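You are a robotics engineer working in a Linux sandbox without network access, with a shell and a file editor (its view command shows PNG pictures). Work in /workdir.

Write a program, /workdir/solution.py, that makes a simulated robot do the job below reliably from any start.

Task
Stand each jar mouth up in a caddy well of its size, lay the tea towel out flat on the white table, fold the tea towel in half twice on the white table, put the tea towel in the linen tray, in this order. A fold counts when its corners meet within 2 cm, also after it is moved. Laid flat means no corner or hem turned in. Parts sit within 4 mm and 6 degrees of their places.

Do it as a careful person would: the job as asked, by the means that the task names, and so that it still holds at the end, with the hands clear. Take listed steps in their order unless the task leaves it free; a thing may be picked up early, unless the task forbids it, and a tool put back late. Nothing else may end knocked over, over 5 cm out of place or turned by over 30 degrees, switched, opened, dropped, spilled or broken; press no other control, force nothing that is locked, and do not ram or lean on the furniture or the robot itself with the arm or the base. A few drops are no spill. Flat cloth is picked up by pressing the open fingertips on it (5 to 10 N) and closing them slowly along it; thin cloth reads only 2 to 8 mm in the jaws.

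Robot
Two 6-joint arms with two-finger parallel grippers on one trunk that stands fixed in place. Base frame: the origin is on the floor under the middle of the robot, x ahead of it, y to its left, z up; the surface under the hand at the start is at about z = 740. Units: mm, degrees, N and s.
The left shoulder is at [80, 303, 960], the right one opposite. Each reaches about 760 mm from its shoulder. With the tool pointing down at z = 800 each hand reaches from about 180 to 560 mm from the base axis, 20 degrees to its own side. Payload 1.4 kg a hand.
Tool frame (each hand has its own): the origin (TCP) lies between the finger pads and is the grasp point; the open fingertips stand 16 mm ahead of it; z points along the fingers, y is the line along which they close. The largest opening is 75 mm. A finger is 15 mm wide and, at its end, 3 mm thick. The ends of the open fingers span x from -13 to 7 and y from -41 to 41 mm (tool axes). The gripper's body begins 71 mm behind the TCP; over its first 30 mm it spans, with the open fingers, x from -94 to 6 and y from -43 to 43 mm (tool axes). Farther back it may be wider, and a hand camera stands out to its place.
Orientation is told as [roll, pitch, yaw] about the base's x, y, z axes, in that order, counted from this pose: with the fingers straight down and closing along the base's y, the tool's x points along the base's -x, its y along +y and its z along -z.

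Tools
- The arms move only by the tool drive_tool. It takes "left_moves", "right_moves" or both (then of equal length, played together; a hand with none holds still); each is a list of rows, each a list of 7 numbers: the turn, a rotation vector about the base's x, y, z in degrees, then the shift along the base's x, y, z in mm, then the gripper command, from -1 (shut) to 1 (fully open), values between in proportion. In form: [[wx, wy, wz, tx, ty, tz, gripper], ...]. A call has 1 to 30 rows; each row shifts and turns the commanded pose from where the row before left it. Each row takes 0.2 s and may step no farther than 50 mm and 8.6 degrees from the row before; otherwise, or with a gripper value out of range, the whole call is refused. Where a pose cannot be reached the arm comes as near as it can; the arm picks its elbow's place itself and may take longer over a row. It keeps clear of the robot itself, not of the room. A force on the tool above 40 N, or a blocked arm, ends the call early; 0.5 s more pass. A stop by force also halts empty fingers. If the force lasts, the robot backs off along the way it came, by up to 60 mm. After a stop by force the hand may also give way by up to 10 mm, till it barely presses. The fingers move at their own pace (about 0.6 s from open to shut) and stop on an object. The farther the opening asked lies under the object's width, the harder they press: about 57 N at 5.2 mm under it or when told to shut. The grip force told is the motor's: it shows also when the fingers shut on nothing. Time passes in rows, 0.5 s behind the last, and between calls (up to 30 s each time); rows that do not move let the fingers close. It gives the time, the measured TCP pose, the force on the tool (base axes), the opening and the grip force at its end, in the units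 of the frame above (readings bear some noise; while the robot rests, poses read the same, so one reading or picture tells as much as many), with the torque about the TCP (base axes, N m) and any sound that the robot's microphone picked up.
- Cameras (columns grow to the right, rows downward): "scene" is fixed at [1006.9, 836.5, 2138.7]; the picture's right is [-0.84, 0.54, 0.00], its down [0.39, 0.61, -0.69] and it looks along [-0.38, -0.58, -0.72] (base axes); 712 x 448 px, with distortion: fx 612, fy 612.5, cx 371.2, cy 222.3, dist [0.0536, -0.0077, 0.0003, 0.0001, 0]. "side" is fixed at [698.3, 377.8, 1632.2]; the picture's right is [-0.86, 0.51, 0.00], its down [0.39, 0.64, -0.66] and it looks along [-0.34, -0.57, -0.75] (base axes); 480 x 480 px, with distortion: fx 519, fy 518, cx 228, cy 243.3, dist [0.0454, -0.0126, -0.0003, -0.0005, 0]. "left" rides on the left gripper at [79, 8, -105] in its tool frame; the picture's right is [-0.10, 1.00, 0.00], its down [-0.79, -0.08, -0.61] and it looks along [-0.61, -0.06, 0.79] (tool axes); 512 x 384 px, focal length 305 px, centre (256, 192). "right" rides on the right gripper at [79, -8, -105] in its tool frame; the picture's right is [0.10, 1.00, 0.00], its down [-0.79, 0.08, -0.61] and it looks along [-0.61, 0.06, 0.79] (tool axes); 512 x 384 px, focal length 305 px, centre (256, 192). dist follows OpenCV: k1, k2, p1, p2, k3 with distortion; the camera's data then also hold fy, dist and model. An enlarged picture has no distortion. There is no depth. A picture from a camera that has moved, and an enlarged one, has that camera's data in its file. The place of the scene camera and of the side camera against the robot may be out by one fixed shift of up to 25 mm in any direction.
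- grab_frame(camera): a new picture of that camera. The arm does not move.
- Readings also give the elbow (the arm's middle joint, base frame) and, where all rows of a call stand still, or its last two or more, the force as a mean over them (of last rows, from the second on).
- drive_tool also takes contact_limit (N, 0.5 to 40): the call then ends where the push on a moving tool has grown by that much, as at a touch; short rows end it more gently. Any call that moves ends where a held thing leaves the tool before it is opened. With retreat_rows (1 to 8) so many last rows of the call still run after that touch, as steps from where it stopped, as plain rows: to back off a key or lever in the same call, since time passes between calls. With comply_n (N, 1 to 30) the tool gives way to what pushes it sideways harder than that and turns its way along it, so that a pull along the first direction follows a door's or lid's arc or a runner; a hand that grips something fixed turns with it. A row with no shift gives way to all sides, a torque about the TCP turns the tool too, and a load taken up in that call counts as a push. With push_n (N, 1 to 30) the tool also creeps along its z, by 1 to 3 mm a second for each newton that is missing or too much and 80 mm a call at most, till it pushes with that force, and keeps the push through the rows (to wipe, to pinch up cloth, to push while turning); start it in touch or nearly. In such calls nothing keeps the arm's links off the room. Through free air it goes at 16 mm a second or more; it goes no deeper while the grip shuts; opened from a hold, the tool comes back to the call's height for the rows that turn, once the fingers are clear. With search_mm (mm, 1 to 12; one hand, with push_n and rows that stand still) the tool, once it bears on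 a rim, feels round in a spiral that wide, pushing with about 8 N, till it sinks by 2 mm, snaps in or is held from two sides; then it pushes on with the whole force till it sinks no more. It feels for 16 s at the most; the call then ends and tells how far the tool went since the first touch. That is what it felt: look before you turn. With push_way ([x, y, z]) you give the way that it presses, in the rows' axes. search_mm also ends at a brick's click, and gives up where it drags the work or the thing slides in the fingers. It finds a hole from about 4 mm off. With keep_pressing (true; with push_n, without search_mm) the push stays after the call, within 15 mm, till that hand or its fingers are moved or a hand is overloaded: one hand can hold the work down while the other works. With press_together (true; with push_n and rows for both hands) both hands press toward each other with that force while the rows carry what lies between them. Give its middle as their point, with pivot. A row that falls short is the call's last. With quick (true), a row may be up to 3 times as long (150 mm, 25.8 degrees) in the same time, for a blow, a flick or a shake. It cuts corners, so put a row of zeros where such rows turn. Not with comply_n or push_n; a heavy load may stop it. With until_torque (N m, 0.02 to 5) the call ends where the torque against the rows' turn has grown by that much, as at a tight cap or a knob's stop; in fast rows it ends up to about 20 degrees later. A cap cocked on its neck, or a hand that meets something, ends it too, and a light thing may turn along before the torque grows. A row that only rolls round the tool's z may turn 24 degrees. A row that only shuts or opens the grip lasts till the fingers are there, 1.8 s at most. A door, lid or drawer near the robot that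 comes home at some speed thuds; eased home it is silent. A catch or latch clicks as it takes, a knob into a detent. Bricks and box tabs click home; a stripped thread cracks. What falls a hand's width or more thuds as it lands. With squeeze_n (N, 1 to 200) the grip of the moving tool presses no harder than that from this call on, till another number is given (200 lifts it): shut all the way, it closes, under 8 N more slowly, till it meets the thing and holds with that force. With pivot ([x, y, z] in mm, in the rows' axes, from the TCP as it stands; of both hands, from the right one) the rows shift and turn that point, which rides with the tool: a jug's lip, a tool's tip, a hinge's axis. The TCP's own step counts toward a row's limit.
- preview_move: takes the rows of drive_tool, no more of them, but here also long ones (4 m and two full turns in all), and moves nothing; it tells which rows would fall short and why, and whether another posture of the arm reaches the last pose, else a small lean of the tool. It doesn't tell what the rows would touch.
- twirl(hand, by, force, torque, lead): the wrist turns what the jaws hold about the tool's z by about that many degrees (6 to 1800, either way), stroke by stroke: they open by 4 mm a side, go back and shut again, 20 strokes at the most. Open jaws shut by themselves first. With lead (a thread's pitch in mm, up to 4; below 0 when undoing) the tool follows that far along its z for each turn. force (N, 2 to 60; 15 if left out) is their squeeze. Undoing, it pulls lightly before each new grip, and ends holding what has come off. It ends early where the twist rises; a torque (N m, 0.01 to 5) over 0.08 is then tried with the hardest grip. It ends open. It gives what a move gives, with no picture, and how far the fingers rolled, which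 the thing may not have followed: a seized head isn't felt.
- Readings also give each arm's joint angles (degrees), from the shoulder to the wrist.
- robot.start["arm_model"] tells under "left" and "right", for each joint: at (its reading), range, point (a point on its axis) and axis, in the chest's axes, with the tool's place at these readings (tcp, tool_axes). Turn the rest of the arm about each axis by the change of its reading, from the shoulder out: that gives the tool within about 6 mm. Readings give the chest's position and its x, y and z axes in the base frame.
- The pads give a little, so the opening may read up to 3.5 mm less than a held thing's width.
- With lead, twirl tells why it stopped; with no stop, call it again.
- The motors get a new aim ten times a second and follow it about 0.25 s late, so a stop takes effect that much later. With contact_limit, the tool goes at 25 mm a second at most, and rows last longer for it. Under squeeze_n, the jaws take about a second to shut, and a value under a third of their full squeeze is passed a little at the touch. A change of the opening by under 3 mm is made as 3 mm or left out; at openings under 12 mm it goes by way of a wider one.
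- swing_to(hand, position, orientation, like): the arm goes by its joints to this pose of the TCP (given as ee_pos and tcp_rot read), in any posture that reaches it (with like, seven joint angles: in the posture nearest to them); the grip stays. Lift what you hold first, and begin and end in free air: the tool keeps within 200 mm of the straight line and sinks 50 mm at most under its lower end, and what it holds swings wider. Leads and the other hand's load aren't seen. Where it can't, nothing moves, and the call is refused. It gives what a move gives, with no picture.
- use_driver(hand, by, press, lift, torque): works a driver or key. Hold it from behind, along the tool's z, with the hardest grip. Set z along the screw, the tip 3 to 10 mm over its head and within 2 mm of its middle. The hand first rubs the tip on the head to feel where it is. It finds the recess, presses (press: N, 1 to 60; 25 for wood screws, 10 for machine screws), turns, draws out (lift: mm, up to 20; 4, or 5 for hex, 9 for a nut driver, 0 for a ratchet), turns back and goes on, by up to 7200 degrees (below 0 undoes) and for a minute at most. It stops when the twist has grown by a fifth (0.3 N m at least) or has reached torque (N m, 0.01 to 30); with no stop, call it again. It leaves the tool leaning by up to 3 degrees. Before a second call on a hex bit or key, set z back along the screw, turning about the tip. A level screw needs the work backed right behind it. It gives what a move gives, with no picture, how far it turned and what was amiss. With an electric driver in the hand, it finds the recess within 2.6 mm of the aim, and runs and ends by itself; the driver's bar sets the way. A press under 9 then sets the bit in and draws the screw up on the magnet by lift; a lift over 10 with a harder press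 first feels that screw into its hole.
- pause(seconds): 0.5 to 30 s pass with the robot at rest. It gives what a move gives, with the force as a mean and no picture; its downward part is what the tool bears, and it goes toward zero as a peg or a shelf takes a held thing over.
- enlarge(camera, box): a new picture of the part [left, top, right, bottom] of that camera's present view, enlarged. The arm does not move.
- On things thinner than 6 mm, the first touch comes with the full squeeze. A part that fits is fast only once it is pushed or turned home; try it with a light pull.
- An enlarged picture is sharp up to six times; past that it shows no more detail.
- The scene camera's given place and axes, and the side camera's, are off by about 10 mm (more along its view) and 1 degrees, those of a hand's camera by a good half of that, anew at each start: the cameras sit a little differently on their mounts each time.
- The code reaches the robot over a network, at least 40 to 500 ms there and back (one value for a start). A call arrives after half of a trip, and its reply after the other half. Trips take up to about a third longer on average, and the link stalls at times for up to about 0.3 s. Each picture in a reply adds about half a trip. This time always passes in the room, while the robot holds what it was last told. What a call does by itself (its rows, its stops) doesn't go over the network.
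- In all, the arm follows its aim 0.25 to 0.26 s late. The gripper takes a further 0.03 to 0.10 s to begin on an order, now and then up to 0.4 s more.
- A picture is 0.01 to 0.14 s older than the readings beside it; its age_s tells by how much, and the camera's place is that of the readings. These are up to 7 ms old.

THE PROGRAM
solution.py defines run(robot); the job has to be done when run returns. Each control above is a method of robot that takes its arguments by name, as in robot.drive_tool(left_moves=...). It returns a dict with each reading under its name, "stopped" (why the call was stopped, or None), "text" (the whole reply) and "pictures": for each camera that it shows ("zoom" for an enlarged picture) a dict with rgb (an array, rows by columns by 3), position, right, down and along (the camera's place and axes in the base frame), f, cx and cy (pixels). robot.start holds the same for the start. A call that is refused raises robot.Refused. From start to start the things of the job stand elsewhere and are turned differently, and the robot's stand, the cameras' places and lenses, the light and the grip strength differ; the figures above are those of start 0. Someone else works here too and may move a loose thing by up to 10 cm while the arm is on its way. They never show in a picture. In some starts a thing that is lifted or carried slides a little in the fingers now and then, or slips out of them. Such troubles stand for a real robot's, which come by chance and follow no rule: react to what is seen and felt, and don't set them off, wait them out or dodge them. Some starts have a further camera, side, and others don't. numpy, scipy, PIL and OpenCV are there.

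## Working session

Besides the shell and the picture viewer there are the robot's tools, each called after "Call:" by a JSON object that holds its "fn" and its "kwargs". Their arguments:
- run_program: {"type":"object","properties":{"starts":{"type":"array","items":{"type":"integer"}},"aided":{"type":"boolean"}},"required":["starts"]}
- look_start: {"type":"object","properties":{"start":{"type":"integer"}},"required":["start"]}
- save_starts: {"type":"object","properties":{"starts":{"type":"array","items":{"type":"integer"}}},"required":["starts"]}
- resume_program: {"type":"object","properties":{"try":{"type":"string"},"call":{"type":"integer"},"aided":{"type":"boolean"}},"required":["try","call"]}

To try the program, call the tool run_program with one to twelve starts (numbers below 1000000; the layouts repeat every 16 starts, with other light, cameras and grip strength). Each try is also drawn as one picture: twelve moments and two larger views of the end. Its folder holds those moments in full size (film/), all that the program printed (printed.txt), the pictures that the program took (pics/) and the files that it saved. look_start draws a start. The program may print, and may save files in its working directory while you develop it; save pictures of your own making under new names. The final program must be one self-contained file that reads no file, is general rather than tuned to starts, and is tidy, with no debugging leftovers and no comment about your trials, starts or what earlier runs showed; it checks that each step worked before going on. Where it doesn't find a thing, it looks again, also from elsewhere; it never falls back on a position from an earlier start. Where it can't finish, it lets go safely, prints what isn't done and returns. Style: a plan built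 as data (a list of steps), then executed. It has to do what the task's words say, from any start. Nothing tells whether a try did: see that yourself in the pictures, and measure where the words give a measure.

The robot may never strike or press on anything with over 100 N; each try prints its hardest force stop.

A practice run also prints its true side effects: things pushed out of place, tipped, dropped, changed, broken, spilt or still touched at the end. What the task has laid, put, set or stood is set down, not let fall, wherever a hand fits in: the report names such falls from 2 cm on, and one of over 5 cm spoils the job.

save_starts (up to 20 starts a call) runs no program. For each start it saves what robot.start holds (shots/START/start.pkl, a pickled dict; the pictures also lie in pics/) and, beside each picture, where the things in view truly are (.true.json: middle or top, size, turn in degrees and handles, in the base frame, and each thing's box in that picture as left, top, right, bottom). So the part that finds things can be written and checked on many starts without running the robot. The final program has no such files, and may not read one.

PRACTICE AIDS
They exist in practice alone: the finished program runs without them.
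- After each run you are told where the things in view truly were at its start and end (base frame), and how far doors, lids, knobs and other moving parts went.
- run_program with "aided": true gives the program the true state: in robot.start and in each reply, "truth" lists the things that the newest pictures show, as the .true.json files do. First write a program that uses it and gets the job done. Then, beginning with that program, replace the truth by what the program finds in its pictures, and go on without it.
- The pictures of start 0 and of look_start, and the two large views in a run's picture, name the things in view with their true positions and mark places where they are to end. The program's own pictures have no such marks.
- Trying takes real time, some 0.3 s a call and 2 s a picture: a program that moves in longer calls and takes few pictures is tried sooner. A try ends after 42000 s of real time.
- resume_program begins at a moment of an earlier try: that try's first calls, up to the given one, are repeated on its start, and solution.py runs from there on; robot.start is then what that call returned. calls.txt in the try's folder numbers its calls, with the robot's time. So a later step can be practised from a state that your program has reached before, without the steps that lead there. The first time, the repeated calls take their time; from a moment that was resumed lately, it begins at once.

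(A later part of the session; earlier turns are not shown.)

```bash
cd /workdir; cat src/70_towel_see.py src/72_towel_haul.py
```

```text
# -------------------------------------------------------------------------------- seeing the towel

TOWEL_LENGTH, TOWEL_WIDTH, CLOTH_Z = 388.0, 310.0, TABLE_Z + 2
TOWEL_AREA = TOWEL_LENGTH * TOWEL_WIDTH
OUTLINE_STEP = 4.0
CHECK, STRIPE = 39.3, 8.6


def blue_cells(grid, view, shown):
    """Those of the cells shown that are clearly bluer than the white table, with the stripes between them."""
    shade = np.log(grid.map(view, blur(view.rgb, 0.8), CLOTH_Z) + 12)
    tint = shade[..., 2] - shade[..., 0]
    tint -= np.clip(np.percentile(np.append(tint[shown], 0), 25), -0.25, 0.08)
    level = np.clip(0.45 * np.median(np.append(tint[shown & (tint > 0.2)], 1)), 0.14, 0.22)
    blue = cv2.morphologyEx(np.uint8(shown & (tint > level)), cv2.MORPH_OPEN, disc(1))
    return cv2.morphologyEx(blue, cv2.MORPH_CLOSE, disc(7))


def shaded_cells(grid, eye, box, top):
    """The cells of the table that a box covers or hides from an eye."""
    corners = at_height(box.corners, top)
    shadow = eye + (corners - eye) * (eye[2] - TABLE_Z) / max(eye[2] - top, 20)
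    hull = cv2.convexHull(grid.to_cells(np.vstack([corners, shadow])).astype(np.int32))
    return cv2.fillConvexPoly(np.zeros(grid.points.shape[:2], np.uint8), hull, 1) > 0


def thread_directions(colours):
    """The direction of the towel's check in each cell, as a complex number of four times its angle."""
    down, right = np.gradient(blur(np.log(colours[..., 0] + 20), 1.0))
    slope = right + 1j * down
    return slope ** 4 / (abs(slope) ** 3 + 1e-9)


def cloth_and_bare(room, grid, view):
    """The cells in which a view shows the towel, and those in which it shows that the towel is not."""
    shown = grid.shown(view, CLOTH_Z) & ~shaded_cells(grid, view.position, room.caddy, SAFE_HEIGHT)
    blue = blue_cells(grid, view, shown & (room.table.outside(grid.points) < -5))
    return blue, cv2.erode(np.uint8(shown), disc(3)) & (1 - blue)


def side_lengths(corners):
    return norm(np.roll(corners, -1, axis=0) - corners)


def evenly_spaced(ring):
    ring = np.vstack([ring, ring[0]])
    way = np.concatenate([[0], np.cumsum(norm(np.diff(ring, axis=0)))])
    return resample(ring, way, np.arange(0, way[-1] + 1e-6, OUTLINE_STEP))


def with_pale_border(outline, views):
    """The outline of the blue, widened as far as the stripes that cross it go on."""
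    def smooth(values, length):
        return gaussian_filter1d(values, length / OUTLINE_STEP, axis=0, mode="wrap")

    outline, offsets = smooth(outline, 3), np.arange(-5.0, 14)
    normals = left_of(unit(np.roll(outline, 3, axis=0) - np.roll(outline, -3, axis=0)))
    points = at_height(outline[:, None] + offsets[:, None] * normals[:, None], CLOTH_Z)
    echo = np.zeros(points.shape[:2])
    for view in views:
        red = sample(np.where(view.unhidden(), np.log(view.rgb[..., 0] + np.float32(20)), np.nan), view.project(points))
        stripes = red - smooth(red, 10)
        echo += np.where(np.isfinite(stripes).all(axis=1, keepdims=True), stripes * stripes[:, :1], 0)
    echo = smooth(echo, 14)
    border = np.minimum.accumulate(echo > 0.3 * echo[:, :1], axis=1).sum(axis=1) + offsets[0] - 1
    return evenly_spaced(outline + median_filter(np.maximum(border, 0), 21, mode="wrap")[:, None] * normals)


@dataclass
class Hem:
    """A straight stretch of the outline; `flaw` tells by how much it is unlike a whole side of the towel."""
    start: np.ndarray
    end: np.ndarray
    alignment: float
    flaw: float


@dataclass
class Patch:
    """The part of the uppermost cloth round a spot, which counts from a corner along its two hems.

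    The check ends in a pale stripe at those hems that face the way `pale`, and in blue at the others.
    """
    corner: np.ndarray
    hems: np.ndarray
    pale: np.ndarray
    spot: tuple = (26, 26)

    def locate(self, view, reach=15):
        """How well a view shows the check near there (1 at best), and by how much it lies off."""
        steps = np.arange(-48.0 - reach, 49 + reach)
        own = np.stack(np.meshgrid(steps, steps), axis=-1) + self.spot
        is_stripe = -own * np.sign(self.hems @ self.pale) % CHECK < STRIPE
        check = blur(np.where(is_stripe, 0.3, 1).prod(axis=-1) * (own > 0).all(axis=-1), 1.2)
        inner = np.s_[reach:-reach, reach:-reach]
        pixels = view.project(self.corner + own[inner] @ self.hems)
        shown = np.float32(sample(view.unhidden(), pixels, 0) > 0.9)
        if (shown * check[inner]).sum() < 500:
            return 0.0, np.zeros(3)
        shade = np.log(sample(blur(view.rgb, 0.6), pixels, 0) + 12)
        match = np.nan_to_num(cv2.matchTemplate(check, shade[..., 2] - shade[..., 0], cv2.TM_CCOEFF_NORMED, mask=shown), posinf=0)
        return match.max(), (reach - np.array(np.unravel_index(match.argmax(), match.shape))[::-1]) @ self.hems


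class Towel:
    """The towel's outline on the table, anticlockwise: where some view shows it and none shows bare table."""

    def __init__(self, room, views):
        self.room, self.views, self.grid = room, views, Grid(room.table.middle, 560, 2)
        grid = self.grid
        cloth, bare = np.max([cloth_and_bare(room, grid, view) for view in views], axis=0)
        blue = cv2.morphologyEx(cv2.morphologyEx(cloth & (1 - bare), cv2.MORPH_OPEN, disc(1)), cv2.MORPH_CLOSE, disc(7))
        contours, _ = cv2.findContours(blue, cv2.RETR_EXTERNAL, cv2.CHAIN_APPROX_NONE)
        contour = max(contours, key=cv2.contourArea, default=np.zeros((1, 1, 2), np.int32))[::-1, 0]
        self.share_seen = cv2.dilate(bare, disc(5))[contour[:, 1], contour[:, 0]].mean()
        self.outline = with_pale_border(evenly_spaced(at_height(grid.to_room(contour), TABLE_Z)), views)
        self.area = cv2.contourArea(np.float32(self.outline[:, :2]))
        self.mask = cv2.fillPoly(0 * blue, [np.rint(grid.to_cells(self.outline)).astype(np.int32)], 1)
        self.points = at_height(grid.points[self.mask > 0], TABLE_Z)
        self.middle, self.footprint = self.points.mean(axis=0), grid.points[::7, ::7][self.mask[::7, ::7] > 0]

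    def depth(self, points):
        """How far points lie inside the outline."""
        inside = cv2.distanceTransform(self.mask, cv2.DIST_L2, 5)
        return self.grid.cell * sample(inside, self.grid.to_cells(points), 0)

    def has_moved(self, view):
        """Whether a view shows bare table where the towel was, or, if that lay flat, cloth beside it."""
        cloth, bare = cloth_and_bare(self.room, self.grid, view)
        beside = 1 - cv2.dilate(self.mask, disc(14 if self.raggedness < 15 else 60))
        return (bare & cv2.erode(self.mask, disc(11)) | cloth & beside & cv2.dilate(self.mask, disc(40))).sum() > 200

    @property
    def sides(self):
        """The lengths of the sides, in two pairs of a short and a long one."""
        return np.sort(side_lengths(self.corners).reshape(2, 2))

    @property
    def raggedness(self):
        """How far the outline strays from the four-sided figure that fits it."""
        sides = np.linspace(self.corners, np.roll(self.corners, -1, axis=0), 80).reshape(-1, 1, 3)
        distances = norm(sides - self.outline)
        return max(distances.min(axis=0).max(), distances.min(axis=1).max())

    def corner_patches(self, pale, z=CLOTH_Z):
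        sides = np.roll(self.corners, -1, axis=0) - self.corners
        ways = unit(sides - np.roll(sides, 2, axis=0))
        return [Patch(at_height(corner, z), np.array([ways[i], -ways[i - 1]]), pale) for i, corner in enumerate(self.corners)]

    def pale_way(self):
        """The way from the flat towel's middle to the corner at which its two pale hems meet."""
        return max(unit(self.corners - self.middle), key=lambda pale: sum(
            patch.locate(view)[0] for patch in self.corner_patches(pale) for view in self.views))

    def tips(self):
        """The points of the outline that stand out most, the farthest first."""
        tips = []
        for point in self.outline[np.argsort(-norm(self.outline - self.middle))]:
            if all(norm(point - tip) > 110 for tip in tips):
                tips.append(point)
        return tips

    def hems(self):
        """The straight stretches of the outline, with how well each runs along the check."""
        count, spans = len(self.outline), np.arange(int(1.4 * TOWEL_LENGTH / OUTLINE_STEP))
        ahead = self.outline[(np.arange(count)[:, None] + spans) % count] - self.outline[:, None]
        bulge = np.tril(abs(left_of(unit(ahead)) @ np.swapaxes(ahead, 1, 2))).max(axis=2)
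        merit = (norm(ahead) - 3 * bulge) * (bulge < 3 + 0.04 * norm(ahead))
        threads, hems = self.grid.merge(self.views, CLOTH_Z, thread_directions)[self.mask > 0], []
        while merit.max() > 110:
            first, span = np.unravel_index(merit.argmax(), merit.shape)
            start, along, length = self.outline[first], unit(ahead[first, span]), norm(ahead[first, span])
            offset = (np.arange(count)[:, None] - first) % count
            merit[(offset < span - 3) | (offset + spans > count + 3)] = 0
            x, y = (self.points - start) @ along, (self.points - start) @ left_of(along)
            band = threads[(x > 0) & (x < length) & (y > bulge[first, span] + 5) & (y < 70)]
            alignment = (band.sum() * np.exp(-4j * bearing(along))).real / (abs(band).sum() + 1e-9)
            overhang = np.ptp(np.append(x[y < 60], [0, length])) - length
            shortfall = min(abs(length + 8 - side) for side in (TOWEL_WIDTH, TOWEL_LENGTH))
            hems.append(Hem(start, start + length * along, alignment, overhang + shortfall))
        return hems

    @cached_property
    def corners(self):
        """The corners, anticlockwise, of the four-sided figure that fits the outline."""
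        corners = at_height(cv2.boxPoints(cv2.minAreaRect(np.float32(self.outline[:, :2]))), TABLE_Z)
        for _ in range(3):
            normals = left_of(unit(np.roll(corners, -1, axis=0) - corners))
            nearest = abs(self.outline @ normals.T - (corners * normals).sum(axis=1)).argmin(axis=1)
            if np.bincount(nearest, minlength=4).min() < 5:
                break
            lines = np.array([cv2.fitLine(np.float32(self.outline[nearest == side, :2]), cv2.DIST_HUBER, 0, 0.01, 0.01)
                              for side in range(4)])[..., 0]
            lines = np.cross(at_height(lines[:, 2:], 1.0), at_height(lines, 0.0))
            crossings = np.cross(np.roll(lines, 1, axis=0), lines)
            if abs(crossings[:, 2]).min() < 0.7:
                break
            corners = at_height(crossings / crossings[:, 2:], TABLE_Z)
        return corners


def see_towel(station, near=None):
    """Looks for the towel around some points, and all over the table if it is not wholly there."""
    room, views = station.room, []
    for attempt in range(4):
        points = table_points(room.table, 45)
        if near is not None:
            points = points[norm(points[:, None, :2] - near[:, :2]).min(axis=1) < 70]
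        views += station.overlook(station.arms, points)
        if attempt == 1:
            station.park(showing=points)
        if attempt < 2:
            views += station.watch(surroundings(points, 40))
        towel = Towel(room, views)
        near = towel.footprint if towel.area > 0.1 * TOWEL_AREA else None
        if near is not None and towel.share_seen > 0.98 - 0.15 * attempt:
            room.towel = near
            return towel
    raise Trouble("the tea towel is not in sight")


# ------------------------------------------------------------------------------- hauling the towel

HOVER, NEAR, LOOSE_HOLD = 70.0, 20.0, 20.0
HAND_ANGLES = [np.array([0, 180]) * DEG, np.arange(-75, 76, 15) * DEG,
               np.arange(-70, 91, 10) * DEG, np.arange(-60, 61, 15) * DEG]
SUBSTEPS, TOP = 6, 4


@dataclass
class Pinch:
    """How the fingers take up cloth and put it down.

    They come down this far open, with their middle `lead` outward of the point at which they meet,
    press with `force`, the outer finger lower by the angle `cant`, and stay open by `bulk` at least
    when they have caught enough.
    `strictness` tells how much the direction in which they close matters, `within` how much the
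    place does. They draw the cloth over the table by `drag` and let go at the height `drop`.
    """
    opening: float
    lead: float
    strictness: float
    within: float
    drop: float
    drag: float = 70.0
    force: float = 4.0
    bulk: float = 1.4
    cant: float = 0.0


# A light pinch with both fingers on the cloth takes the top layer alone.
CORNER_PINCH = Pinch(opening=50, lead=25, strictness=3, within=6, drop=28)
TIP_PINCH = Pinch(opening=54, lead=27, strictness=0.5, within=10, drop=28)
PEELING_PINCH = Pinch(opening=42, lead=0, strictness=3, within=4, drop=25)
MIDDLE_PINCH = Pinch(opening=42, lead=0, strictness=6, within=2.5, drop=13, drag=120, force=7)
DOUBLE_HEM_PINCH = Pinch(opening=64, lead=32, strictness=12, within=2.5, drop=15, force=6, bulk=2, cant=4.5 * DEG)
RESTING_TOUCH = Pinch(opening=14, lead=0, strictness=0.1, within=15, drop=0, force=2)
TOWING_PINCH = Pinch(opening=54, lead=27, strictness=6, within=4, drop=16, force=8, bulk=3)


@dataclass
class Pull:
    """What one hand does with the towel.

    The fingers meet at the first point of the track, let go at its last point and then move on by
    `sweep`. `outward` is the heading of the line of the fingers that is wanted at each point.
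    `marks` are the patches of cloth by which the hand's camera checks the first and the last point.
    """
    arm: Arm
    track: np.ndarray
    outward: np.ndarray
    sweep: np.ndarray
    marks: tuple = ()


def canted_attitude(yaw, lean, cant):
    return turn_about(2, yaw) @ turn_about(0, cant) @ attitude(0, lean)


def cheapest_sequence(costs, axes, weight):
    """The cheapest way through one grid of costs after the other; steps cost their square.

    It never moves along the first axis. Returns the cost and the values of the axes on the way.
    """
    totals = [costs[0]]
    for cost in costs[1:]:
        total = totals[-1]
        for index, axis in enumerate(axes[1:], 1):
            steps = weight * (axis[:, None] - axis) ** 2
            total = np.moveaxis((np.moveaxis(total, index, -1)[..., None] + steps).min(axis=-2), -1, index)
        totals.append(total + cost)
    grid = np.stack(np.meshgrid(*axes, indexing="ij"), axis=-1).reshape(-1, len(axes))
    way = [grid[totals[-1].argmin()]]
    for total in totals[-2::-1]:
        steps = np.where(grid[:, 0] == way[0][0], weight * norm(grid - way[0]) ** 2, np.inf)
        way.insert(0, grid[(total.ravel() + steps).argmin()])
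    return totals[-1].min(), np.array(way)


class Haul:
    """One or two hands pinch the towel, take it along their tracks and let go of it."""

    def __init__(self, station, pulls, kind, stretching=False):
        self.kind = kind
        self.station, self.rig, self.room, self.stretching = station, station.rig, station.room, stretching
        self.pulls, self.paths, costs = pulls, {}, {}
        for pull in pulls * len(pulls):
            costs[pull.arm], self.paths[pull.arm] = self.steer(pull)
            self.cost = sum(costs.values())
            if self.cost > 1e3 or len(self.paths) == len(pulls) and self.mutual_gap > 20:
                return
        self.cost += 1e3 * (self.mutual_gap < 8)

    @property
    def mutual_gap(self):
        if len(self.paths) < 2:
            return np.inf
        (arm, path), (other, other_path) = self.paths.items()
        return gap_between(arm, path, other, other_path, (self.kind.opening,) * 2).min()

    def steer(self, pull):
        """The cost and the joint path of the best attitudes of a hand along its track."""
        arm, other, kind = pull.arm, self.rig.other(pull.arm), self.kind
        spot, beyond = pull.track[0] + kind.lead * heading(pull.outward[0]), pull.track[-1] + pull.sweep
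        tips = np.vstack([spot + HOVER * UP, spot, pull.track[1:], beyond, beyond + HOVER * UP])
        yaws = np.pad(pull.outward, (1, 2), mode="edge") + np.pi / 2
        flip, twist, lean, cant = np.meshgrid(*HAND_ANGLES, indexing="ij")
        costs = []
        for index, (tip, yaw) in enumerate(zip(tips, yaws)):
            joints = arm.reach_tip(tip, canted_attitude(yaw + flip + twist, lean, cant + kind.cant * np.cos(flip)))
            margin = 6 + 2 * arm.slack(joints) / DEG
            usable = (margin > 6) & ((index != 1) | (cant == 0))
            for opening in np.linspace(kind.opening, 0, 4 if index == 1 else 1):
                margin[usable] = np.minimum(margin[usable], self.room.clearance(arm, joints[usable], opening) - 4)
            usable &= margin > 0
            if not usable.any():
                return np.inf, None
            if other in self.paths:
                gaps = gap_between(arm, joints[usable], other, self.paths[other][index * SUBSTEPS], (self.kind.opening,) * 2)
                margin[usable] = np.minimum(margin[usable], np.maximum(gaps - 14, (gaps - 14) / 6))
            at_rest = index in (1, len(tips) - 3)
            posture = (kind.strictness * twist ** 2 + cant ** 2 + 0.3 * lean ** 2) * (3 if at_rest else 0.3)
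            costs.append(np.where(usable, 3 * np.exp(-np.maximum(margin, -20) / 7) + posture, 1e4))
        cost, angles = cheapest_sequence(costs, HAND_ANGLES, 2.0)
        angles[:, 3] += kind.cant * np.cos(angles[:, 0])
        angles[:, 0] += yaws
        stations = np.arange(len(tips)) * SUBSTEPS
        tips, angles = (resample(values, stations, np.arange(stations[-1] + 1)) for values in (tips, angles))
        path = arm.reach_tip(tips, canted_attitude(angles[:, :2].sum(axis=1), angles[:, 2], angles[:, 3]))
        is_sound = (arm.slack(path).min() > -2.5 * DEG and abs(np.diff(path, axis=0)).max() < 20 * DEG
                    and self.room.clearance(arm, path, kind.opening).min() > 2)
        return cost + 1e3 * (not is_sound), path

    def shifted(self, arm, index, shift):
        """An arm's posture at a point or part of its path, with the hand shifted."""
        return arm.shift_tip(self.paths[arm][index], shift)

    @property
    def turn(self):
        """The angle by which the haul turns the towel."""
        if len(self.pulls) == 1:
            return self.pulls[0].outward[-1] - self.pulls[0].outward[0]
        line = bearing(self.pulls[0].track - self.pulls[1].track)
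        return line[-1] - line[0]

    def sight(self, arm, mark, reach=15):
        """How far a patch of cloth lies from its expected place, as far as a hand's camera can tell."""
        match, shift = mark.locate(self.station.look(self.station.cameras[arm.name]), reach)
        return shift * (match > 0.6)

    def approach(self, towel):
        station = self.station
        station.park(*[arm for arm in station.arms if arm not in self.paths] or [self.pulls[1].arm])
        for arm, path in self.paths.items():
            arm.opening = self.kind.opening
            station.travel(arm, path[0], rest=2)
        if any(map(towel.has_moved, station.watch(surroundings(towel.outline, 60)))):
            raise Trouble("the tea towel has been moved")
        for pull in self.pulls:
            if pull.marks:
                self.paths[pull.arm] = self.shifted(pull.arm, slice(None), self.sight(pull.arm, pull.marks[0]))

    def press(self, arms, force):
        """Presses open fingertips on their spots; those that come down beside them try again."""
        shifts = {arm: np.zeros(3) for arm in arms}
        for attempt in range(4):
            self.rig.follow({arm: straight(arm, arm.joints, self.shifted(arm, SUBSTEPS, shift + NEAR * UP))
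                             for arm, shift in shifts.items()}, speed=0.4, rest=0)
            self.rig.follow({arm: [self.shifted(arm, SUBSTEPS, shift - 3 * UP)] for arm, shift in shifts.items()},
                            speed=0.15, press=force, rest=2)
            misses = {arm: at_height(arm.tip - arm.tip_at(self.paths[arm][SUBSTEPS]), 0.0) for arm in shifts}
            shifts = {arm: shifts[arm] - 0.8 * miss for arm, miss in misses.items() if norm(miss) > self.kind.within + attempt}
            if not shifts:
                return

    def gather(self, arms):
        """Closes pressed fingers slowly along the cloth, keeping up the push, and lifts them a little."""
        rig, kind, aims = self.rig, self.kind, {}
        for pull in self.pulls:
            arm, (_, tool) = pull.arm, pull.arm.pose
            line = at_height(tool[:, 1], 0.0) * (tool[:, 1] @ heading(pull.outward[0]))
            canted = arm.reach_tip(arm.tip, tilted(0.6 * kind.cant * line) @ tool)
            inward = arm.shift_tip(canted, -kind.lead * line) - arm.joints
            aims[arm] = arm.aim + np.outer(np.linspace(0.3, 1, 5), inward)
        with suppress(Slip):
            rig.send({arm: aims[arm] for arm in arms}, np.linspace(kind.opening, LOOSE_HOLD, 5))
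        for opening in (LOOSE_HOLD, 0.0):
            for _ in range(3):
                with suppress(Slip):
                    rig.send({arm: aims[arm][[-1, -1]] for arm in arms}, [opening] * 2)
                    break
        with suppress(Slip):
            rig.follow({arm: [arm.shift_tip(arm.joints, 10 * UP)] for arm in arms}, rest=2)

    def pinch(self):
        """Takes up the cloth, trying again and harder where the fingers catch too little."""
        rig, arms, kind = self.rig, list(self.paths), self.kind
        for attempt in range(4):
            self.press(arms, kind.force + 1.5 * attempt)
            self.gather(arms)
            arms = [arm for arm in arms if arm.width < kind.bulk]
            if not arms:
                return
            rig.follow({arm: [self.shifted(arm, SUBSTEPS, NEAR * UP)] for arm in arms}, speed=0.3)
            rig.set_jaws(dict.fromkeys(arms, kind.opening))
        raise Trouble("the fingers do not catch the towel")

    def advance(self, first, last, speed=0.6):
        """Follows a part of the paths; cloth that slips from one hand in the air is still laid down by the other."""
        parts = {arm: path[first:last + 1] for arm, path in self.paths.items()}
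        try:
            self.rig.follow(parts, speed, rest=2)
        except Slip:
            reached = first + sum(norm(part - arm.joints) for arm, part in parts.items()).argmin()
            if reached < 2.5 * SUBSTEPS:
                raise
            self.advance(reached, last, speed)

    def span(self, index):
        return norm(np.subtract(*(arm.tip_at(path[index]) for arm, path in self.paths.items())))

    def stretch(self, first, last):
        """Parts the hands along their paths till the cloth holds them back, and keeps them that far apart."""
        one, two = self.paths
        steps = int(np.clip(np.ceil((self.span(last) - self.span(first)) / 35), 1, last - first))
        for index in np.linspace(first, last, steps + 1)[1:].round().astype(int):
            self.advance(index, index, speed=0.3)
            if self.span(index) - norm(one.tip - two.tip) > 22:
                break
        inward = unit(two.tip - one.tip) * max(self.span(last) - norm(one.tip - two.tip), 0) / 2
        for arm, shift in ((one, inward), (two, -inward)):
            self.paths[arm][last:] = self.shifted(arm, slice(last, None), shift)

    def carry(self):
        first, top, last = 2 * SUBSTEPS, (TOP + 1) * SUBSTEPS, -2 * SUBSTEPS - 1
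        if self.stretching:
            self.advance(first, top)
            first = top + SUBSTEPS
            self.stretch(top, first)
        self.advance(first, last)
        self.rig.settle({arm: path[last] for arm, path in self.paths.items()}, within=6, tries=1)

    def release(self, opening=None):
        self.rig.set_jaws(dict.fromkeys(self.paths, opening or self.kind.opening))
        self.rig.follow({arm: path[-2 * SUBSTEPS:] for arm, path in self.paths.items()}, speed=0.35)

    def run(self, towel):
        self.approach(towel)
        self.pinch()
        self.carry()
        self.release()


class Turnover(Haul):
    """Lays one end of the towel on the other. The first hand has the open corner and sets the place."""

    def press(self, arms, force):
        super().press(arms, force)
        arm = self.pulls[0].arm
        if arm in arms:
            self.miss = at_height(arm.tip - arm.tip_at(self.paths[arm][SUBSTEPS]), 0.0)

    def carry(self):
        pull, way = self.pulls[0], -heading(self.pulls[0].outward[0])
        top, look, last = (TOP + 1) * SUBSTEPS, (TOP + 3) * SUBSTEPS, -2 * SUBSTEPS - 1
        self.advance(2 * SUBSTEPS, top, speed=0.4)
        self.stretch(top, top + SUBSTEPS)
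        self.advance(top + SUBSTEPS, look, speed=0.4)
        goal = pull.track[-1] + self.sight(pull.arm, pull.marks[1], 26) + self.miss - 2 * way * (self.miss @ way)
        shift = at_height(goal - pull.arm.tip_at(self.paths[pull.arm][last]), 0.0)
        for arm, path in self.paths.items():
            path[look:] = self.shifted(arm, slice(look, None), shift)
        self.advance(look, last, speed=0.3)
        self.rig.settle({pull.arm: self.paths[pull.arm][last]}, within=2.5, tries=2)

    def release(self):
        """The fingers open only a little, so that they comb the gathered hem forward as they leave."""
        super().release(opening=24.0)


class Slide(Haul):
    """Fingertips that rest on the towel move all its layers over the table together."""

    def run(self, towel):
        self.approach(towel)
        self.press(list(self.paths), self.kind.force)
        self.rig.follow({arm: path[SUBSTEPS:-2 * SUBSTEPS] for arm, path in self.paths.items()},
                        speed=0.4, press=self.kind.force, rest=2, sliding=True)
        self.rig.follow({arm: arm.shift_tip(np.tile(arm.joints, (3, 1)), np.outer([15, 40, HOVER], UP)) for arm in self.paths}, speed=0.4)


def best_haul(station, options, enough=3):
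    """The best of the first few options that the arms can carry out; each is a cost and what makes a haul."""
    found = []
    for cost, pulls, kind, *rest in sorted(options, key=lambda option: option[0]):
        haul = (Slide if kind is RESTING_TOUCH else Turnover if kind is DOUBLE_HEM_PINCH else Haul)(station, pulls, kind, *rest)
        if haul.cost < 1e3:
            found.append((cost + haul.cost, haul))
        if len(found) == enough:
            break
    return min(found, key=lambda option: option[0], default=(0, None))[1]
```

```bash
cd /workdir; cat src/74_towel_steps.py src/80_plan.py
```

```text
# -------------------------------------------------------------- spreading, folding and putting away

GRIP_ALONG, GRIP_INWARD, CREASE_ROLL, SLIDE_LAG = 31.0, 13.0, 2.5, 7 * DEG
HEM_GATHERED, HEM_GAIN, COMB = 48.0, 22.0, (30.0, 12.0)


def reach_cost(room, arm, points):
    """Roughly how awkward it is for a hand to work at some points."""
    radius = norm((points - arm.base)[..., :2])
    free = [room.free_space(at_height(points, z)) - needed for z, needed in ((TABLE_Z + 50, 25), (TRUNK_BOTTOM + 25, 35))]
    return 3 * np.exp(-np.min([*free, (625 - radius) / 3, (radius - 190) / 2], axis=0).clip(min=-200) / 15)


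def working_cost(room, arms, points):
    """Roughly how awkward it is for one or two hands to work at their points at the same time."""
    cost = sum(reach_cost(room, arm, spots) for arm, spots in zip(arms, points))
    if len(arms) == 2:
        forearms = ([(spots + share * (arm.base - spots))[..., :2] for share in (0, 0.22, 0.45)]
                    for arm, spots in zip(arms, points))
        cost += 3 * np.exp((140 - np.min([norm(a - b) for a, b in itertools.product(*forearms)], axis=0)) / 35)
        line, middle = points[0] - points[1], (points[0] + points[1]) / 2
        best_line = np.pi / 2 - 0.7 * bearing(middle)
        cost += (wrap(bearing(line) - best_line, np.pi) * 600 / (norm(line) + 1)) ** 2
    return cost


def towing_cost(room, edges, ways):
    """How far from straight the way into the tray is for an edge of the towel that faces some way."""
    ahead = at_height(room.tray.middle - edges, 0.0)
    bends = wrap(bearing(ahead) - bearing(ways)), wrap(bearing(ahead) - bearing(room.tray.axes[:, 1]), np.pi)
    return 8 * np.square(bends).sum(axis=0) + norm(ahead) / 300


def best_places(room, outline, facing, cost_of, count=5):
    """Poses (cost, middle, axes) for a shape on the table: clear of all else, and little turned.

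    The outline is given in the shape's own axes, which now have the heading `facing`. `cost_of`
    is handed a function that places such points in all poses, and gives the further cost of each.
    """
    middles, axes = table_points(room.table, 20), turn_about(2, np.arange(0, 360, 10) * DEG)
    middles = middles[room.open_table(middles) > 70]

    def placed(points):
        return middles[:, None, None] + at_height(points, 0.0) @ np.swapaxes(axes, 1, 2)

    costs = 3 * np.exp((12 - room.open_table(placed(outline)).min(axis=-1)) / 15)
    costs += 1.5 * wrap(bearing(axes[..., 0]) - facing) ** 2 + cost_of(placed)
    for _ in range(count if len(middles) else 0):
        spot, turn = np.unravel_index(costs.argmin(), costs.shape)
        yield costs[spot, turn], middles[spot], axes[turn]
        costs[np.outer(norm(middles - middles[spot]) < 50, axes[:, :, 0] @ axes[turn, :, 0] > 0.9)] = np.inf


def laying_track(start, end, way, hang, kind):
    """Lifts cloth that hangs this far clear of the table, halts there, then trails it down taut along `way`."""
    heights = [hang + 20, hang - 6, *kind.drop + (hang - kind.drop) * np.array([0.78, 0.45, 0.04, 0])]
    descent = end - np.outer([1, 0.94, 0.6, 0.32, 0.1, 0], (hang + kind.drag) * way) + np.outer(heights, UP)
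    rise = np.array([[0, 0], [0.02, 0.12], [0.22, 0.45], [0.58, 0.8], [1, 1]])
    return np.vstack([start + (descent[0] - start) * rise[:, [0, 0, 1]], descent])


def round_shoulder(arm, track):
    """The track with its rise bent round an arm's shoulder, and the angle by which the arm swivels."""
    ends, track = at_height(track[[0, TOP]] - arm.base, 0.0), track.copy()
    swivels, radii = (np.interp([0.28, 0.62], (0, 1), values) for values in (bearing(ends), norm(ends)))
    track[2:TOP] = at_height(arm.base + heading(swivels) * np.maximum(radii, 390)[:, None], track[2:TOP, 2] + 30)
    return track, np.diff(bearing(ends))[0]


def laying_pulls(arms, grips, outwards, along, track, way, span=None):
    """The pulls that take a held line along a track and turn it across `way`, and a cost for crossed arms."""
    track, swivel = round_shoulder(arms[0], track) if len(arms) == 1 else (track, 0.0)
    places, turn = (grips - grips.mean(axis=0)) @ along, swivel + wrap(bearing(left_of(way)) - bearing(along) - swivel)
    parted = places * span / np.ptp(places) if span else places
    turns, is_past_top = np.interp(np.arange(len(track)), [1, TOP], [0, turn]), np.arange(len(track)) > TOP
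    line = heading(bearing(along) + turns)
    pulls = [Pull(arm, track + line * np.where(is_past_top, late, early)[:, None], bearing(outward) + turns,
                  (12 if span else 28) * way + 6 * np.sign(late) * line[-1] + 11 * UP)
             for arm, outward, early, late in zip(arms, outwards, places, parted)]
    return pulls, np.exp(5 * (line @ unit(arms[0].base - arms[-1].base)).max())


def lays(station, grips, outwards, along, size, kind, span=None):
    """Ways to pinch the towel at some points, lift it and lay it on the table with the held line leading.

    The cloth comes to lie left of that line, which runs `along`, and is expected to have this size,
    along the line and across it. With a `span`, two hands pull it taut and part by that much at most.
    """
    room, front, options = station.room, size[1] / 2, []
    hang = np.hypot(size[1], size[0] / 2 * (len(grips) == 1)) - (18 if kind is MIDDLE_PINCH else GRIP_INWARD)
    ahead, behind = max(0.3 * kind.drag, 0), max(0.7 * kind.drag, -60)
    outline = rectangle_outline((front + (ahead + behind) / 2, size[0] / 2), 0, 40, None, 0).points + [(ahead - behind) / 2, 0, 0]

    def cost_of(arms, placed):
        stops = np.array([front, -front, front - hang - kind.drag])
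        sides = np.linspace(-0.5, 0.5, len(arms)) * (span or np.ptp(grips @ along))
        cost = working_cost(room, arms, [placed([(x, y) for x in stops]) for y in sides]).sum(axis=-1)
        ends = placed([(front - 15, 0), (15 - front, 0)])
        if kind is not MIDDLE_PINCH and (size[0] > size[1] or len(arms) == 1):
            cost += 2 * working_cost(room, station.arms, [ends, ends[..., ::-1, :]]).min(axis=-1)
        return cost

    for arms in itertools.permutations(station.arms, len(grips)):
        for placing, middle, axes in best_places(room, outline, bearing(along) - np.pi / 2, partial(cost_of, arms)):
            way = axes[:, 0]
            track = laying_track(grips.mean(axis=0), middle + (front - 18) * way, way, hang, kind)
            pulls, crossing = laying_pulls(arms, grips, outwards, along, track, way, span)
            options.append((working_cost(room, arms, grips) + placing + crossing, pulls, kind, bool(span)))
    return options


def corner_grip(towel, end, along, inward):
    """Where to pinch the corner from which a hem runs `along`."""
    x, y = np.array([along, inward]) @ (towel.points - end).T
    across = y[(abs(x - GRIP_ALONG) < 8) & (y > -25)].min(initial=25) + GRIP_INWARD
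    return end + across * inward + along * (x[(abs(y - across) < 6) & (x > -25)].min(initial=25) + GRIP_ALONG)


def hem_spreads(station, towel, start, end, kind):
    along = unit(end - start)
    grips = np.array([corner_grip(towel, point, way * along, left_of(along)) for point, way in ((start, 1), (end, -1))])
    size = (TOWEL_LENGTH, TOWEL_WIDTH) if norm(end - start) > TOWEL_WIDTH + 15 else (TOWEL_WIDTH, TOWEL_LENGTH)
    return lays(station, grips, (-along, along), unit(grips[1] - grips[0]), size, kind, size[0] - 2 * GRIP_ALONG + 25)


def tip_spreads(station, towel, tips, kind):
    """Ways to stretch the towel between two of its tips or, by one tip, to bring it within reach of both hands."""
    outwards = np.array([unit(tip - towel.points[norm(towel.points - tip) < 70].mean(axis=0)) for tip in tips])
    grips = tips - (GRIP_ALONG + 5) * outwards
    if len(tips) == 1:
        return lays(station, grips, outwards, left_of(outwards[0]), (TOWEL_WIDTH / 2, TOWEL_LENGTH), kind)
    return [option for order in ([0, 1], [1, 0]) for option in lays(
        station, grips[order], outwards[order], unit(grips[order[1]] - grips[order[0]]),
        (TOWEL_LENGTH + 50, TOWEL_WIDTH), kind, TOWEL_LENGTH + 45)]


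def spreads(station, towel, held, peeling=False):
    """Lists of ways to open the towel, the most promising first; none takes it just where it was last held."""
    def is_new(*points):
        return any(norm(held - point).min(initial=1e3) > 75 for point in points)

    for drag, hem in itertools.product((CORNER_PINCH.drag, 20, -70), sorted(towel.hems(), key=lambda hem: hem.flaw)):
        if hem.alignment > 0.28 and 220 < norm(hem.end - hem.start) < 1.05 * TOWEL_LENGTH and is_new(hem.start, hem.end):
            yield hem_spreads(station, towel, hem.start, hem.end, replace(PEELING_PINCH if peeling else CORNER_PINCH, drag=drag))
    pairs = sorted(itertools.combinations(towel.tips(), 2), key=lambda pair: -norm(pair[0] - pair[1]))
    for tips in [pair for pair in pairs if is_new(*pair)][:3] + [[tip] for tip in towel.tips()]:
        yield tip_spreads(station, towel, np.array(tips), PEELING_PINCH if peeling else TIP_PINCH)


def folds(station, towel, pale):
    """Ways to halve the flat towel: lifted by its middle line and pulled taut, it hangs and lies down folded."""
    options, sides = [], side_lengths(towel.corners)
    for side in np.argsort(sides)[:2]:
        first, second, third, fourth = np.roll(towel.corners, -side, axis=0)
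        ends = np.array([first + fourth, second + third]) / 2
        along = unit(ends[1] - ends[0])
        inwards, across = np.array([along, -along]), left_of(along)
        grips = ends + 18 * inwards + CREASE_ROLL * across
        marks = [Patch(at_height(end - 5 * CHECK * across, CLOTH_Z), np.array([across, inward]), pale, (5 * CHECK, 26))
                 for end, inward in zip(ends, inwards)]
        for option in lays(station, grips, [across] * 2, along, (sides[side], sides[side - 1] / 2), MIDDLE_PINCH, sides[side] - 14):
            for pull, mark in zip(option[1], marks):
                pull.marks = (mark,)
            options.append(option)
    return options


def arc_track(start, end, drop):
    angles = np.array([0, 12, 35, 62, 90, 118, 142, 163, 180]) * DEG
    heights = 0.36 * norm(end - start) * np.sin(angles) + drop * angles / np.pi
    return start + np.outer((1 - np.cos(angles)) / 2, end - start) + np.outer(heights, UP)


def turnovers(station, towel, pale, closed_side):
    """Ways to take one end of the halved towel over onto the other, by its open and its closed corner."""
    options, kind = [], DOUBLE_HEM_PINCH
    for side in np.argsort(side_lengths(towel.corners))[:2]:
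        corners = np.roll(towel.corners, -side, axis=0)
        near, far = corners[[[0, 1], [3, 2]]][:, np.argsort(corners[:2] @ closed_side)]
        way = unit((far - near).sum(axis=0))
        inward = left_of(way) * np.sign(left_of(way) @ closed_side)
        insets = np.outer([16, -24], inward)
        tracks = [arc_track(start + HEM_GATHERED * way, end - (HEM_GATHERED + HEM_GAIN) * way, kind.drop)
                  for start, end in zip(near + insets, far + insets)]
        tracks[1][TOP + 1:] += 14 * inward
        mark = Patch(at_height(near[0], CLOTH_Z + 2), np.array([way, inward]), pale)
        marks = [(mark, Patch(at_height(far[0], CLOTH_Z + 2), np.array([-way, inward]), pale, (16, 26))),
                 (replace(mark, spot=(26, TOWEL_LENGTH / 2 - 65)),)]
        for arms in itertools.permutations(station.arms):
            pulls = [Pull(arm, track, np.full(len(track), bearing(-way)), COMB[0] * way + COMB[1] * UP, its_marks)
                     for arm, track, its_marks in zip(arms, tracks, marks)]
            crossing = np.exp(5 * inward @ unit(arms[0].base - arms[1].base))
            options.append((working_cost(station.room, arms, [track[[0, -1]] for track in tracks]).sum() + crossing, pulls, kind, True))
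    return options


def slides(station, towel, reach):
    """Ways to slide and turn the towel to where both hands can work at its long sides, `reach` either way of their middles."""
    room, options, sides = station.room, [], np.roll(towel.corners, -1, axis=0) - towel.corners
    middle, facing, shares = towel.corners.mean(axis=0), bearing(max(sides, key=norm)), np.linspace(0, 1, 6)
    half = np.array([norm(sides).max(), norm(sides).min()]) / 2
    outline = rectangle_outline(half, 0, 40, None, 0).points

    def cost_of(placed):
        spots = [placed([(-reach, y), (reach, y)]) for y in (half[1] - 20, 20 - half[1])]
        return 2 * np.min([working_cost(room, arms, spots).sum(axis=-1) for arms in itertools.permutations(station.arms)], axis=0)

    for placing, goal, axes in best_places(room, outline, facing, cost_of, 10):
        turn = wrap(bearing(axes[:, 0]) - facing)
        turns, middles = shares * (turn + np.clip(turn, -SLIDE_LAG, SLIDE_LAG)), middle + np.outer(shares, goal - middle)
        swept = middles[:, None] + outline @ np.swapaxes(turn_about(2, facing + turns), 1, 2)
        placing += 3 * np.exp(-room.open_table(swept).min() / 10)
        for angle in np.arange(0, 360, 15) * DEG:
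            radius = ((half - 25) / (abs(heading(angle - facing)[:2]) + 1e-6)).min()
            spokes = heading(angle + turns) * (radius + 5 * (shares > 0))[:, None]
            tracks = [middles + spokes, middles - spokes]
            pulls = [Pull(arm, track, bearing(spokes[0]) + np.pi / 2 + 0.5 * (turns + turns.mean()), 10 * UP)
                     for arm, track in zip(station.arms, tracks)]
            crossing = np.exp(-5 * unit(spokes)[:, 1].min())
            options.append((placing + crossing + working_cost(room, station.arms, tracks).max(), pulls, RESTING_TOUCH))
    return sorted(options, key=lambda option: option[0])[:60]


def stowings(station, towel, closed_side):
    """Ways to tow the folded towel over the rim into the tray, by the middle of the crease on one side."""
    room, options = station.room, []
    middles = (towel.corners + np.roll(towel.corners, -1, axis=0)) / 2
    edge = middles[(unit(middles - towel.middle) @ closed_side).argmax()]
    outward, half = unit(edge - middles.mean(axis=0)), norm(edge - middles.mean(axis=0))
    grip = edge - GRIP_ALONG * outward + (room.tray.outside(edge) < 0) * (TRAY_FLOOR - TABLE_Z) * UP
    shares, heights = [0, 0.04, 0.11, 0.27, 0.46, 0.64, 0.79, 0.91, 1], [0, 12, 30, 47, 47, 46, 40, 30, TOWING_PINCH.drop]
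    for arm, quarter in itertools.product(station.arms, range(4)):
        way = heading(room.tray.place[2] + quarter * np.pi / 2)
        end = at_height(room.tray.middle, TRAY_FLOOR) + (half - GRIP_ALONG + 10) * way
        curve = CubicHermiteSpline([0, 1], [grip, end], norm(end - grip) * np.array([outward, way]))
        turn = wrap(bearing(way) - bearing(outward))
        headings = bearing(outward) + np.interp(shares, [0.05, 0.7], [0, turn])
        pull = Pull(arm, curve(shares) + np.outer(heights, UP), headings, 5 * way + 10 * UP)
        cost = reach_cost(room, arm, pull.track[[0, -1]]).sum() + 8 * turn ** 2 + 4 * (quarter % 2 == 0)
        options.append((cost, [pull], TOWING_PINCH))
    return options


@dataclass
class Shape:
    """The least and the greatest short and long sides of an oblong, and how ragged it may be."""
    least: tuple
    most: tuple
    raggedness: float

    def fits(self, towel):
        return (towel.sides > self.least).all() and (towel.sides < self.most).all() and towel.raggedness < self.raggedness


FLAT = Shape((299, 377), (325, 404), 16)
HALVED = Shape((175, 295), (203, 325), 18)
QUARTERED = Shape((125, 165), (175, 215), 22)


class TowelWork:
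    """The steps with the towel. After each haul it is looked at anew.

    `pale` is the way that the pale hems of its uppermost layer face, `creases` those of its creases.
    """

    def __init__(self, station):
        self.station, self.held = station, np.zeros((0, 3))
        self.pale, self.creases = np.zeros(3), []

    @cached_property
    def towel(self):
        return see_towel(self.station, self.station.room.towel)

    def haul(self, choices):
        """Carries out the best haul from the first list of ways that has a feasible one."""
        station, towel = self.station, self.towel
        haul = next(filter(None, (best_haul(station, options) for options in choices)), None)
        del self.towel
        if not haul:
            raise Trouble("the tea towel is out of reach")
        self.held, station.room.towel = np.zeros((0, 3)), table_points(station.room.table)[:, :2]
        try:
            haul.run(towel)
        except Trouble:
            station.let_go()
            return
        self.held = at_height([pull.track[-1] for pull in haul.pulls], TABLE_Z)
        tracks = [pull.track[min(TOP + 2, len(pull.track) - 2):] for pull in haul.pulls]
        station.room.towel = surroundings(np.linspace(tracks[0], tracks[-1], 6), 70)[:, :2]
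        self.pale, *self.creases = [self.pale, *self.creases] @ turn_about(2, haul.turn).T
        way = unit(at_height(sum(pull.sweep for pull in haul.pulls), 0.0))
        if haul.kind is MIDDLE_PINCH:
            self.creases = [way]
        elif haul.kind is DOUBLE_HEM_PINCH:
            self.pale, self.creases = -self.pale, [self.creases[0], -way]

    def spread(self):
        best_area = self.towel.area if len(self.held) else 0.0
        for _ in range(10):
            if FLAT.fits(self.towel):
                return
            peeling = self.towel.area < min(1.05 * best_area, 0.7 * TOWEL_AREA)
            best_area = 0.0 if peeling else self.towel.area
            self.haul(spreads(self.station, self.towel, self.held, peeling))
        if not FLAT.fits(self.towel):
            raise Trouble("the tea towel does not come to lie flat")

    def fold(self, before, after, ways, reach):
        """Folds the towel in one of the `ways`; where it lies awkwardly for that, it is slid round first."""
        for attempt in range(4):
            if before.fits(self.towel):
                options = ways()
                easy = [option for option in options if option[0] < 9 * (1 + attempt)]
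                self.haul(choice() for choice in (easy.copy, partial(slides, self.station, self.towel, reach), options.copy))
        if not after.fits(self.towel):
            raise Trouble("the corners of the fold do not meet")

    def halve(self):
        def ways():
            self.pale = self.towel.pale_way()
            return folds(self.station, self.towel, self.pale)

        self.fold(FLAT, HALVED, ways, 0.0)

    def quarter(self):
        self.fold(HALVED, QUARTERED, lambda: turnovers(self.station, self.towel, self.pale, self.creases[0]), TOWEL_WIDTH / 2 - HEM_GATHERED)

    def stow(self):
        station, room = self.station, self.station.room
        for _ in range(4):
            locate_tray(station, station.overlook(station.arms, room.tray.middle + square_steps(240, 60)))
            self.haul([stowings(station, self.towel, self.creases[1])])
            locate_tray(station, self.towel.views)
            if not QUARTERED.fits(self.towel):
                raise Trouble("the folds have come apart")
            if room.tray.outside(self.towel.outline).max() < 0:
                return
        raise Trouble("the tea towel does not lie within the tray")


# ---------------------------------------------------------------------------------------- the plan

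@dataclass
class Step:
    """A part of the job. If it fails and has tries left, the work goes on `back` steps before it."""
    aim: str
    action: Callable
    tries: int = 1
    back: int = 0


def make_plan(station):
    towel = TowelWork(station)
    return [
        Step("find the things on the table", partial(survey, station), tries=3),
        Step("stand the jars in the caddy", partial(stand_jars, station)),
        Step("lay the tea towel out flat", towel.spread, tries=2),
        Step("fold the tea towel in half", towel.halve, tries=4, back=1),
        Step("fold the tea towel in half again", towel.quarter, tries=3, back=2),
        Step("put the tea towel in the linen tray", towel.stow, tries=3, back=3),
        Step("take the hands clear", station.park, tries=2),
    ]


def run(robot):
    station = Station(robot)
    plan, done = make_plan(station), 0
    while done < len(plan):
        step = plan[done]
        try:
            step.action()
            done += 1
        except (Trouble, ValueError, IndexError, cv2.error) as trouble:
            step.tries -= 1
            with suppress(Trouble):
                station.let_go()
                station.park()
            if not step.tries:
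                print(f"Not done: {'; '.join(step.aim for step in plan[done:-1] or plan[-1:])} ({trouble}).")
                return
            done -= step.back
```

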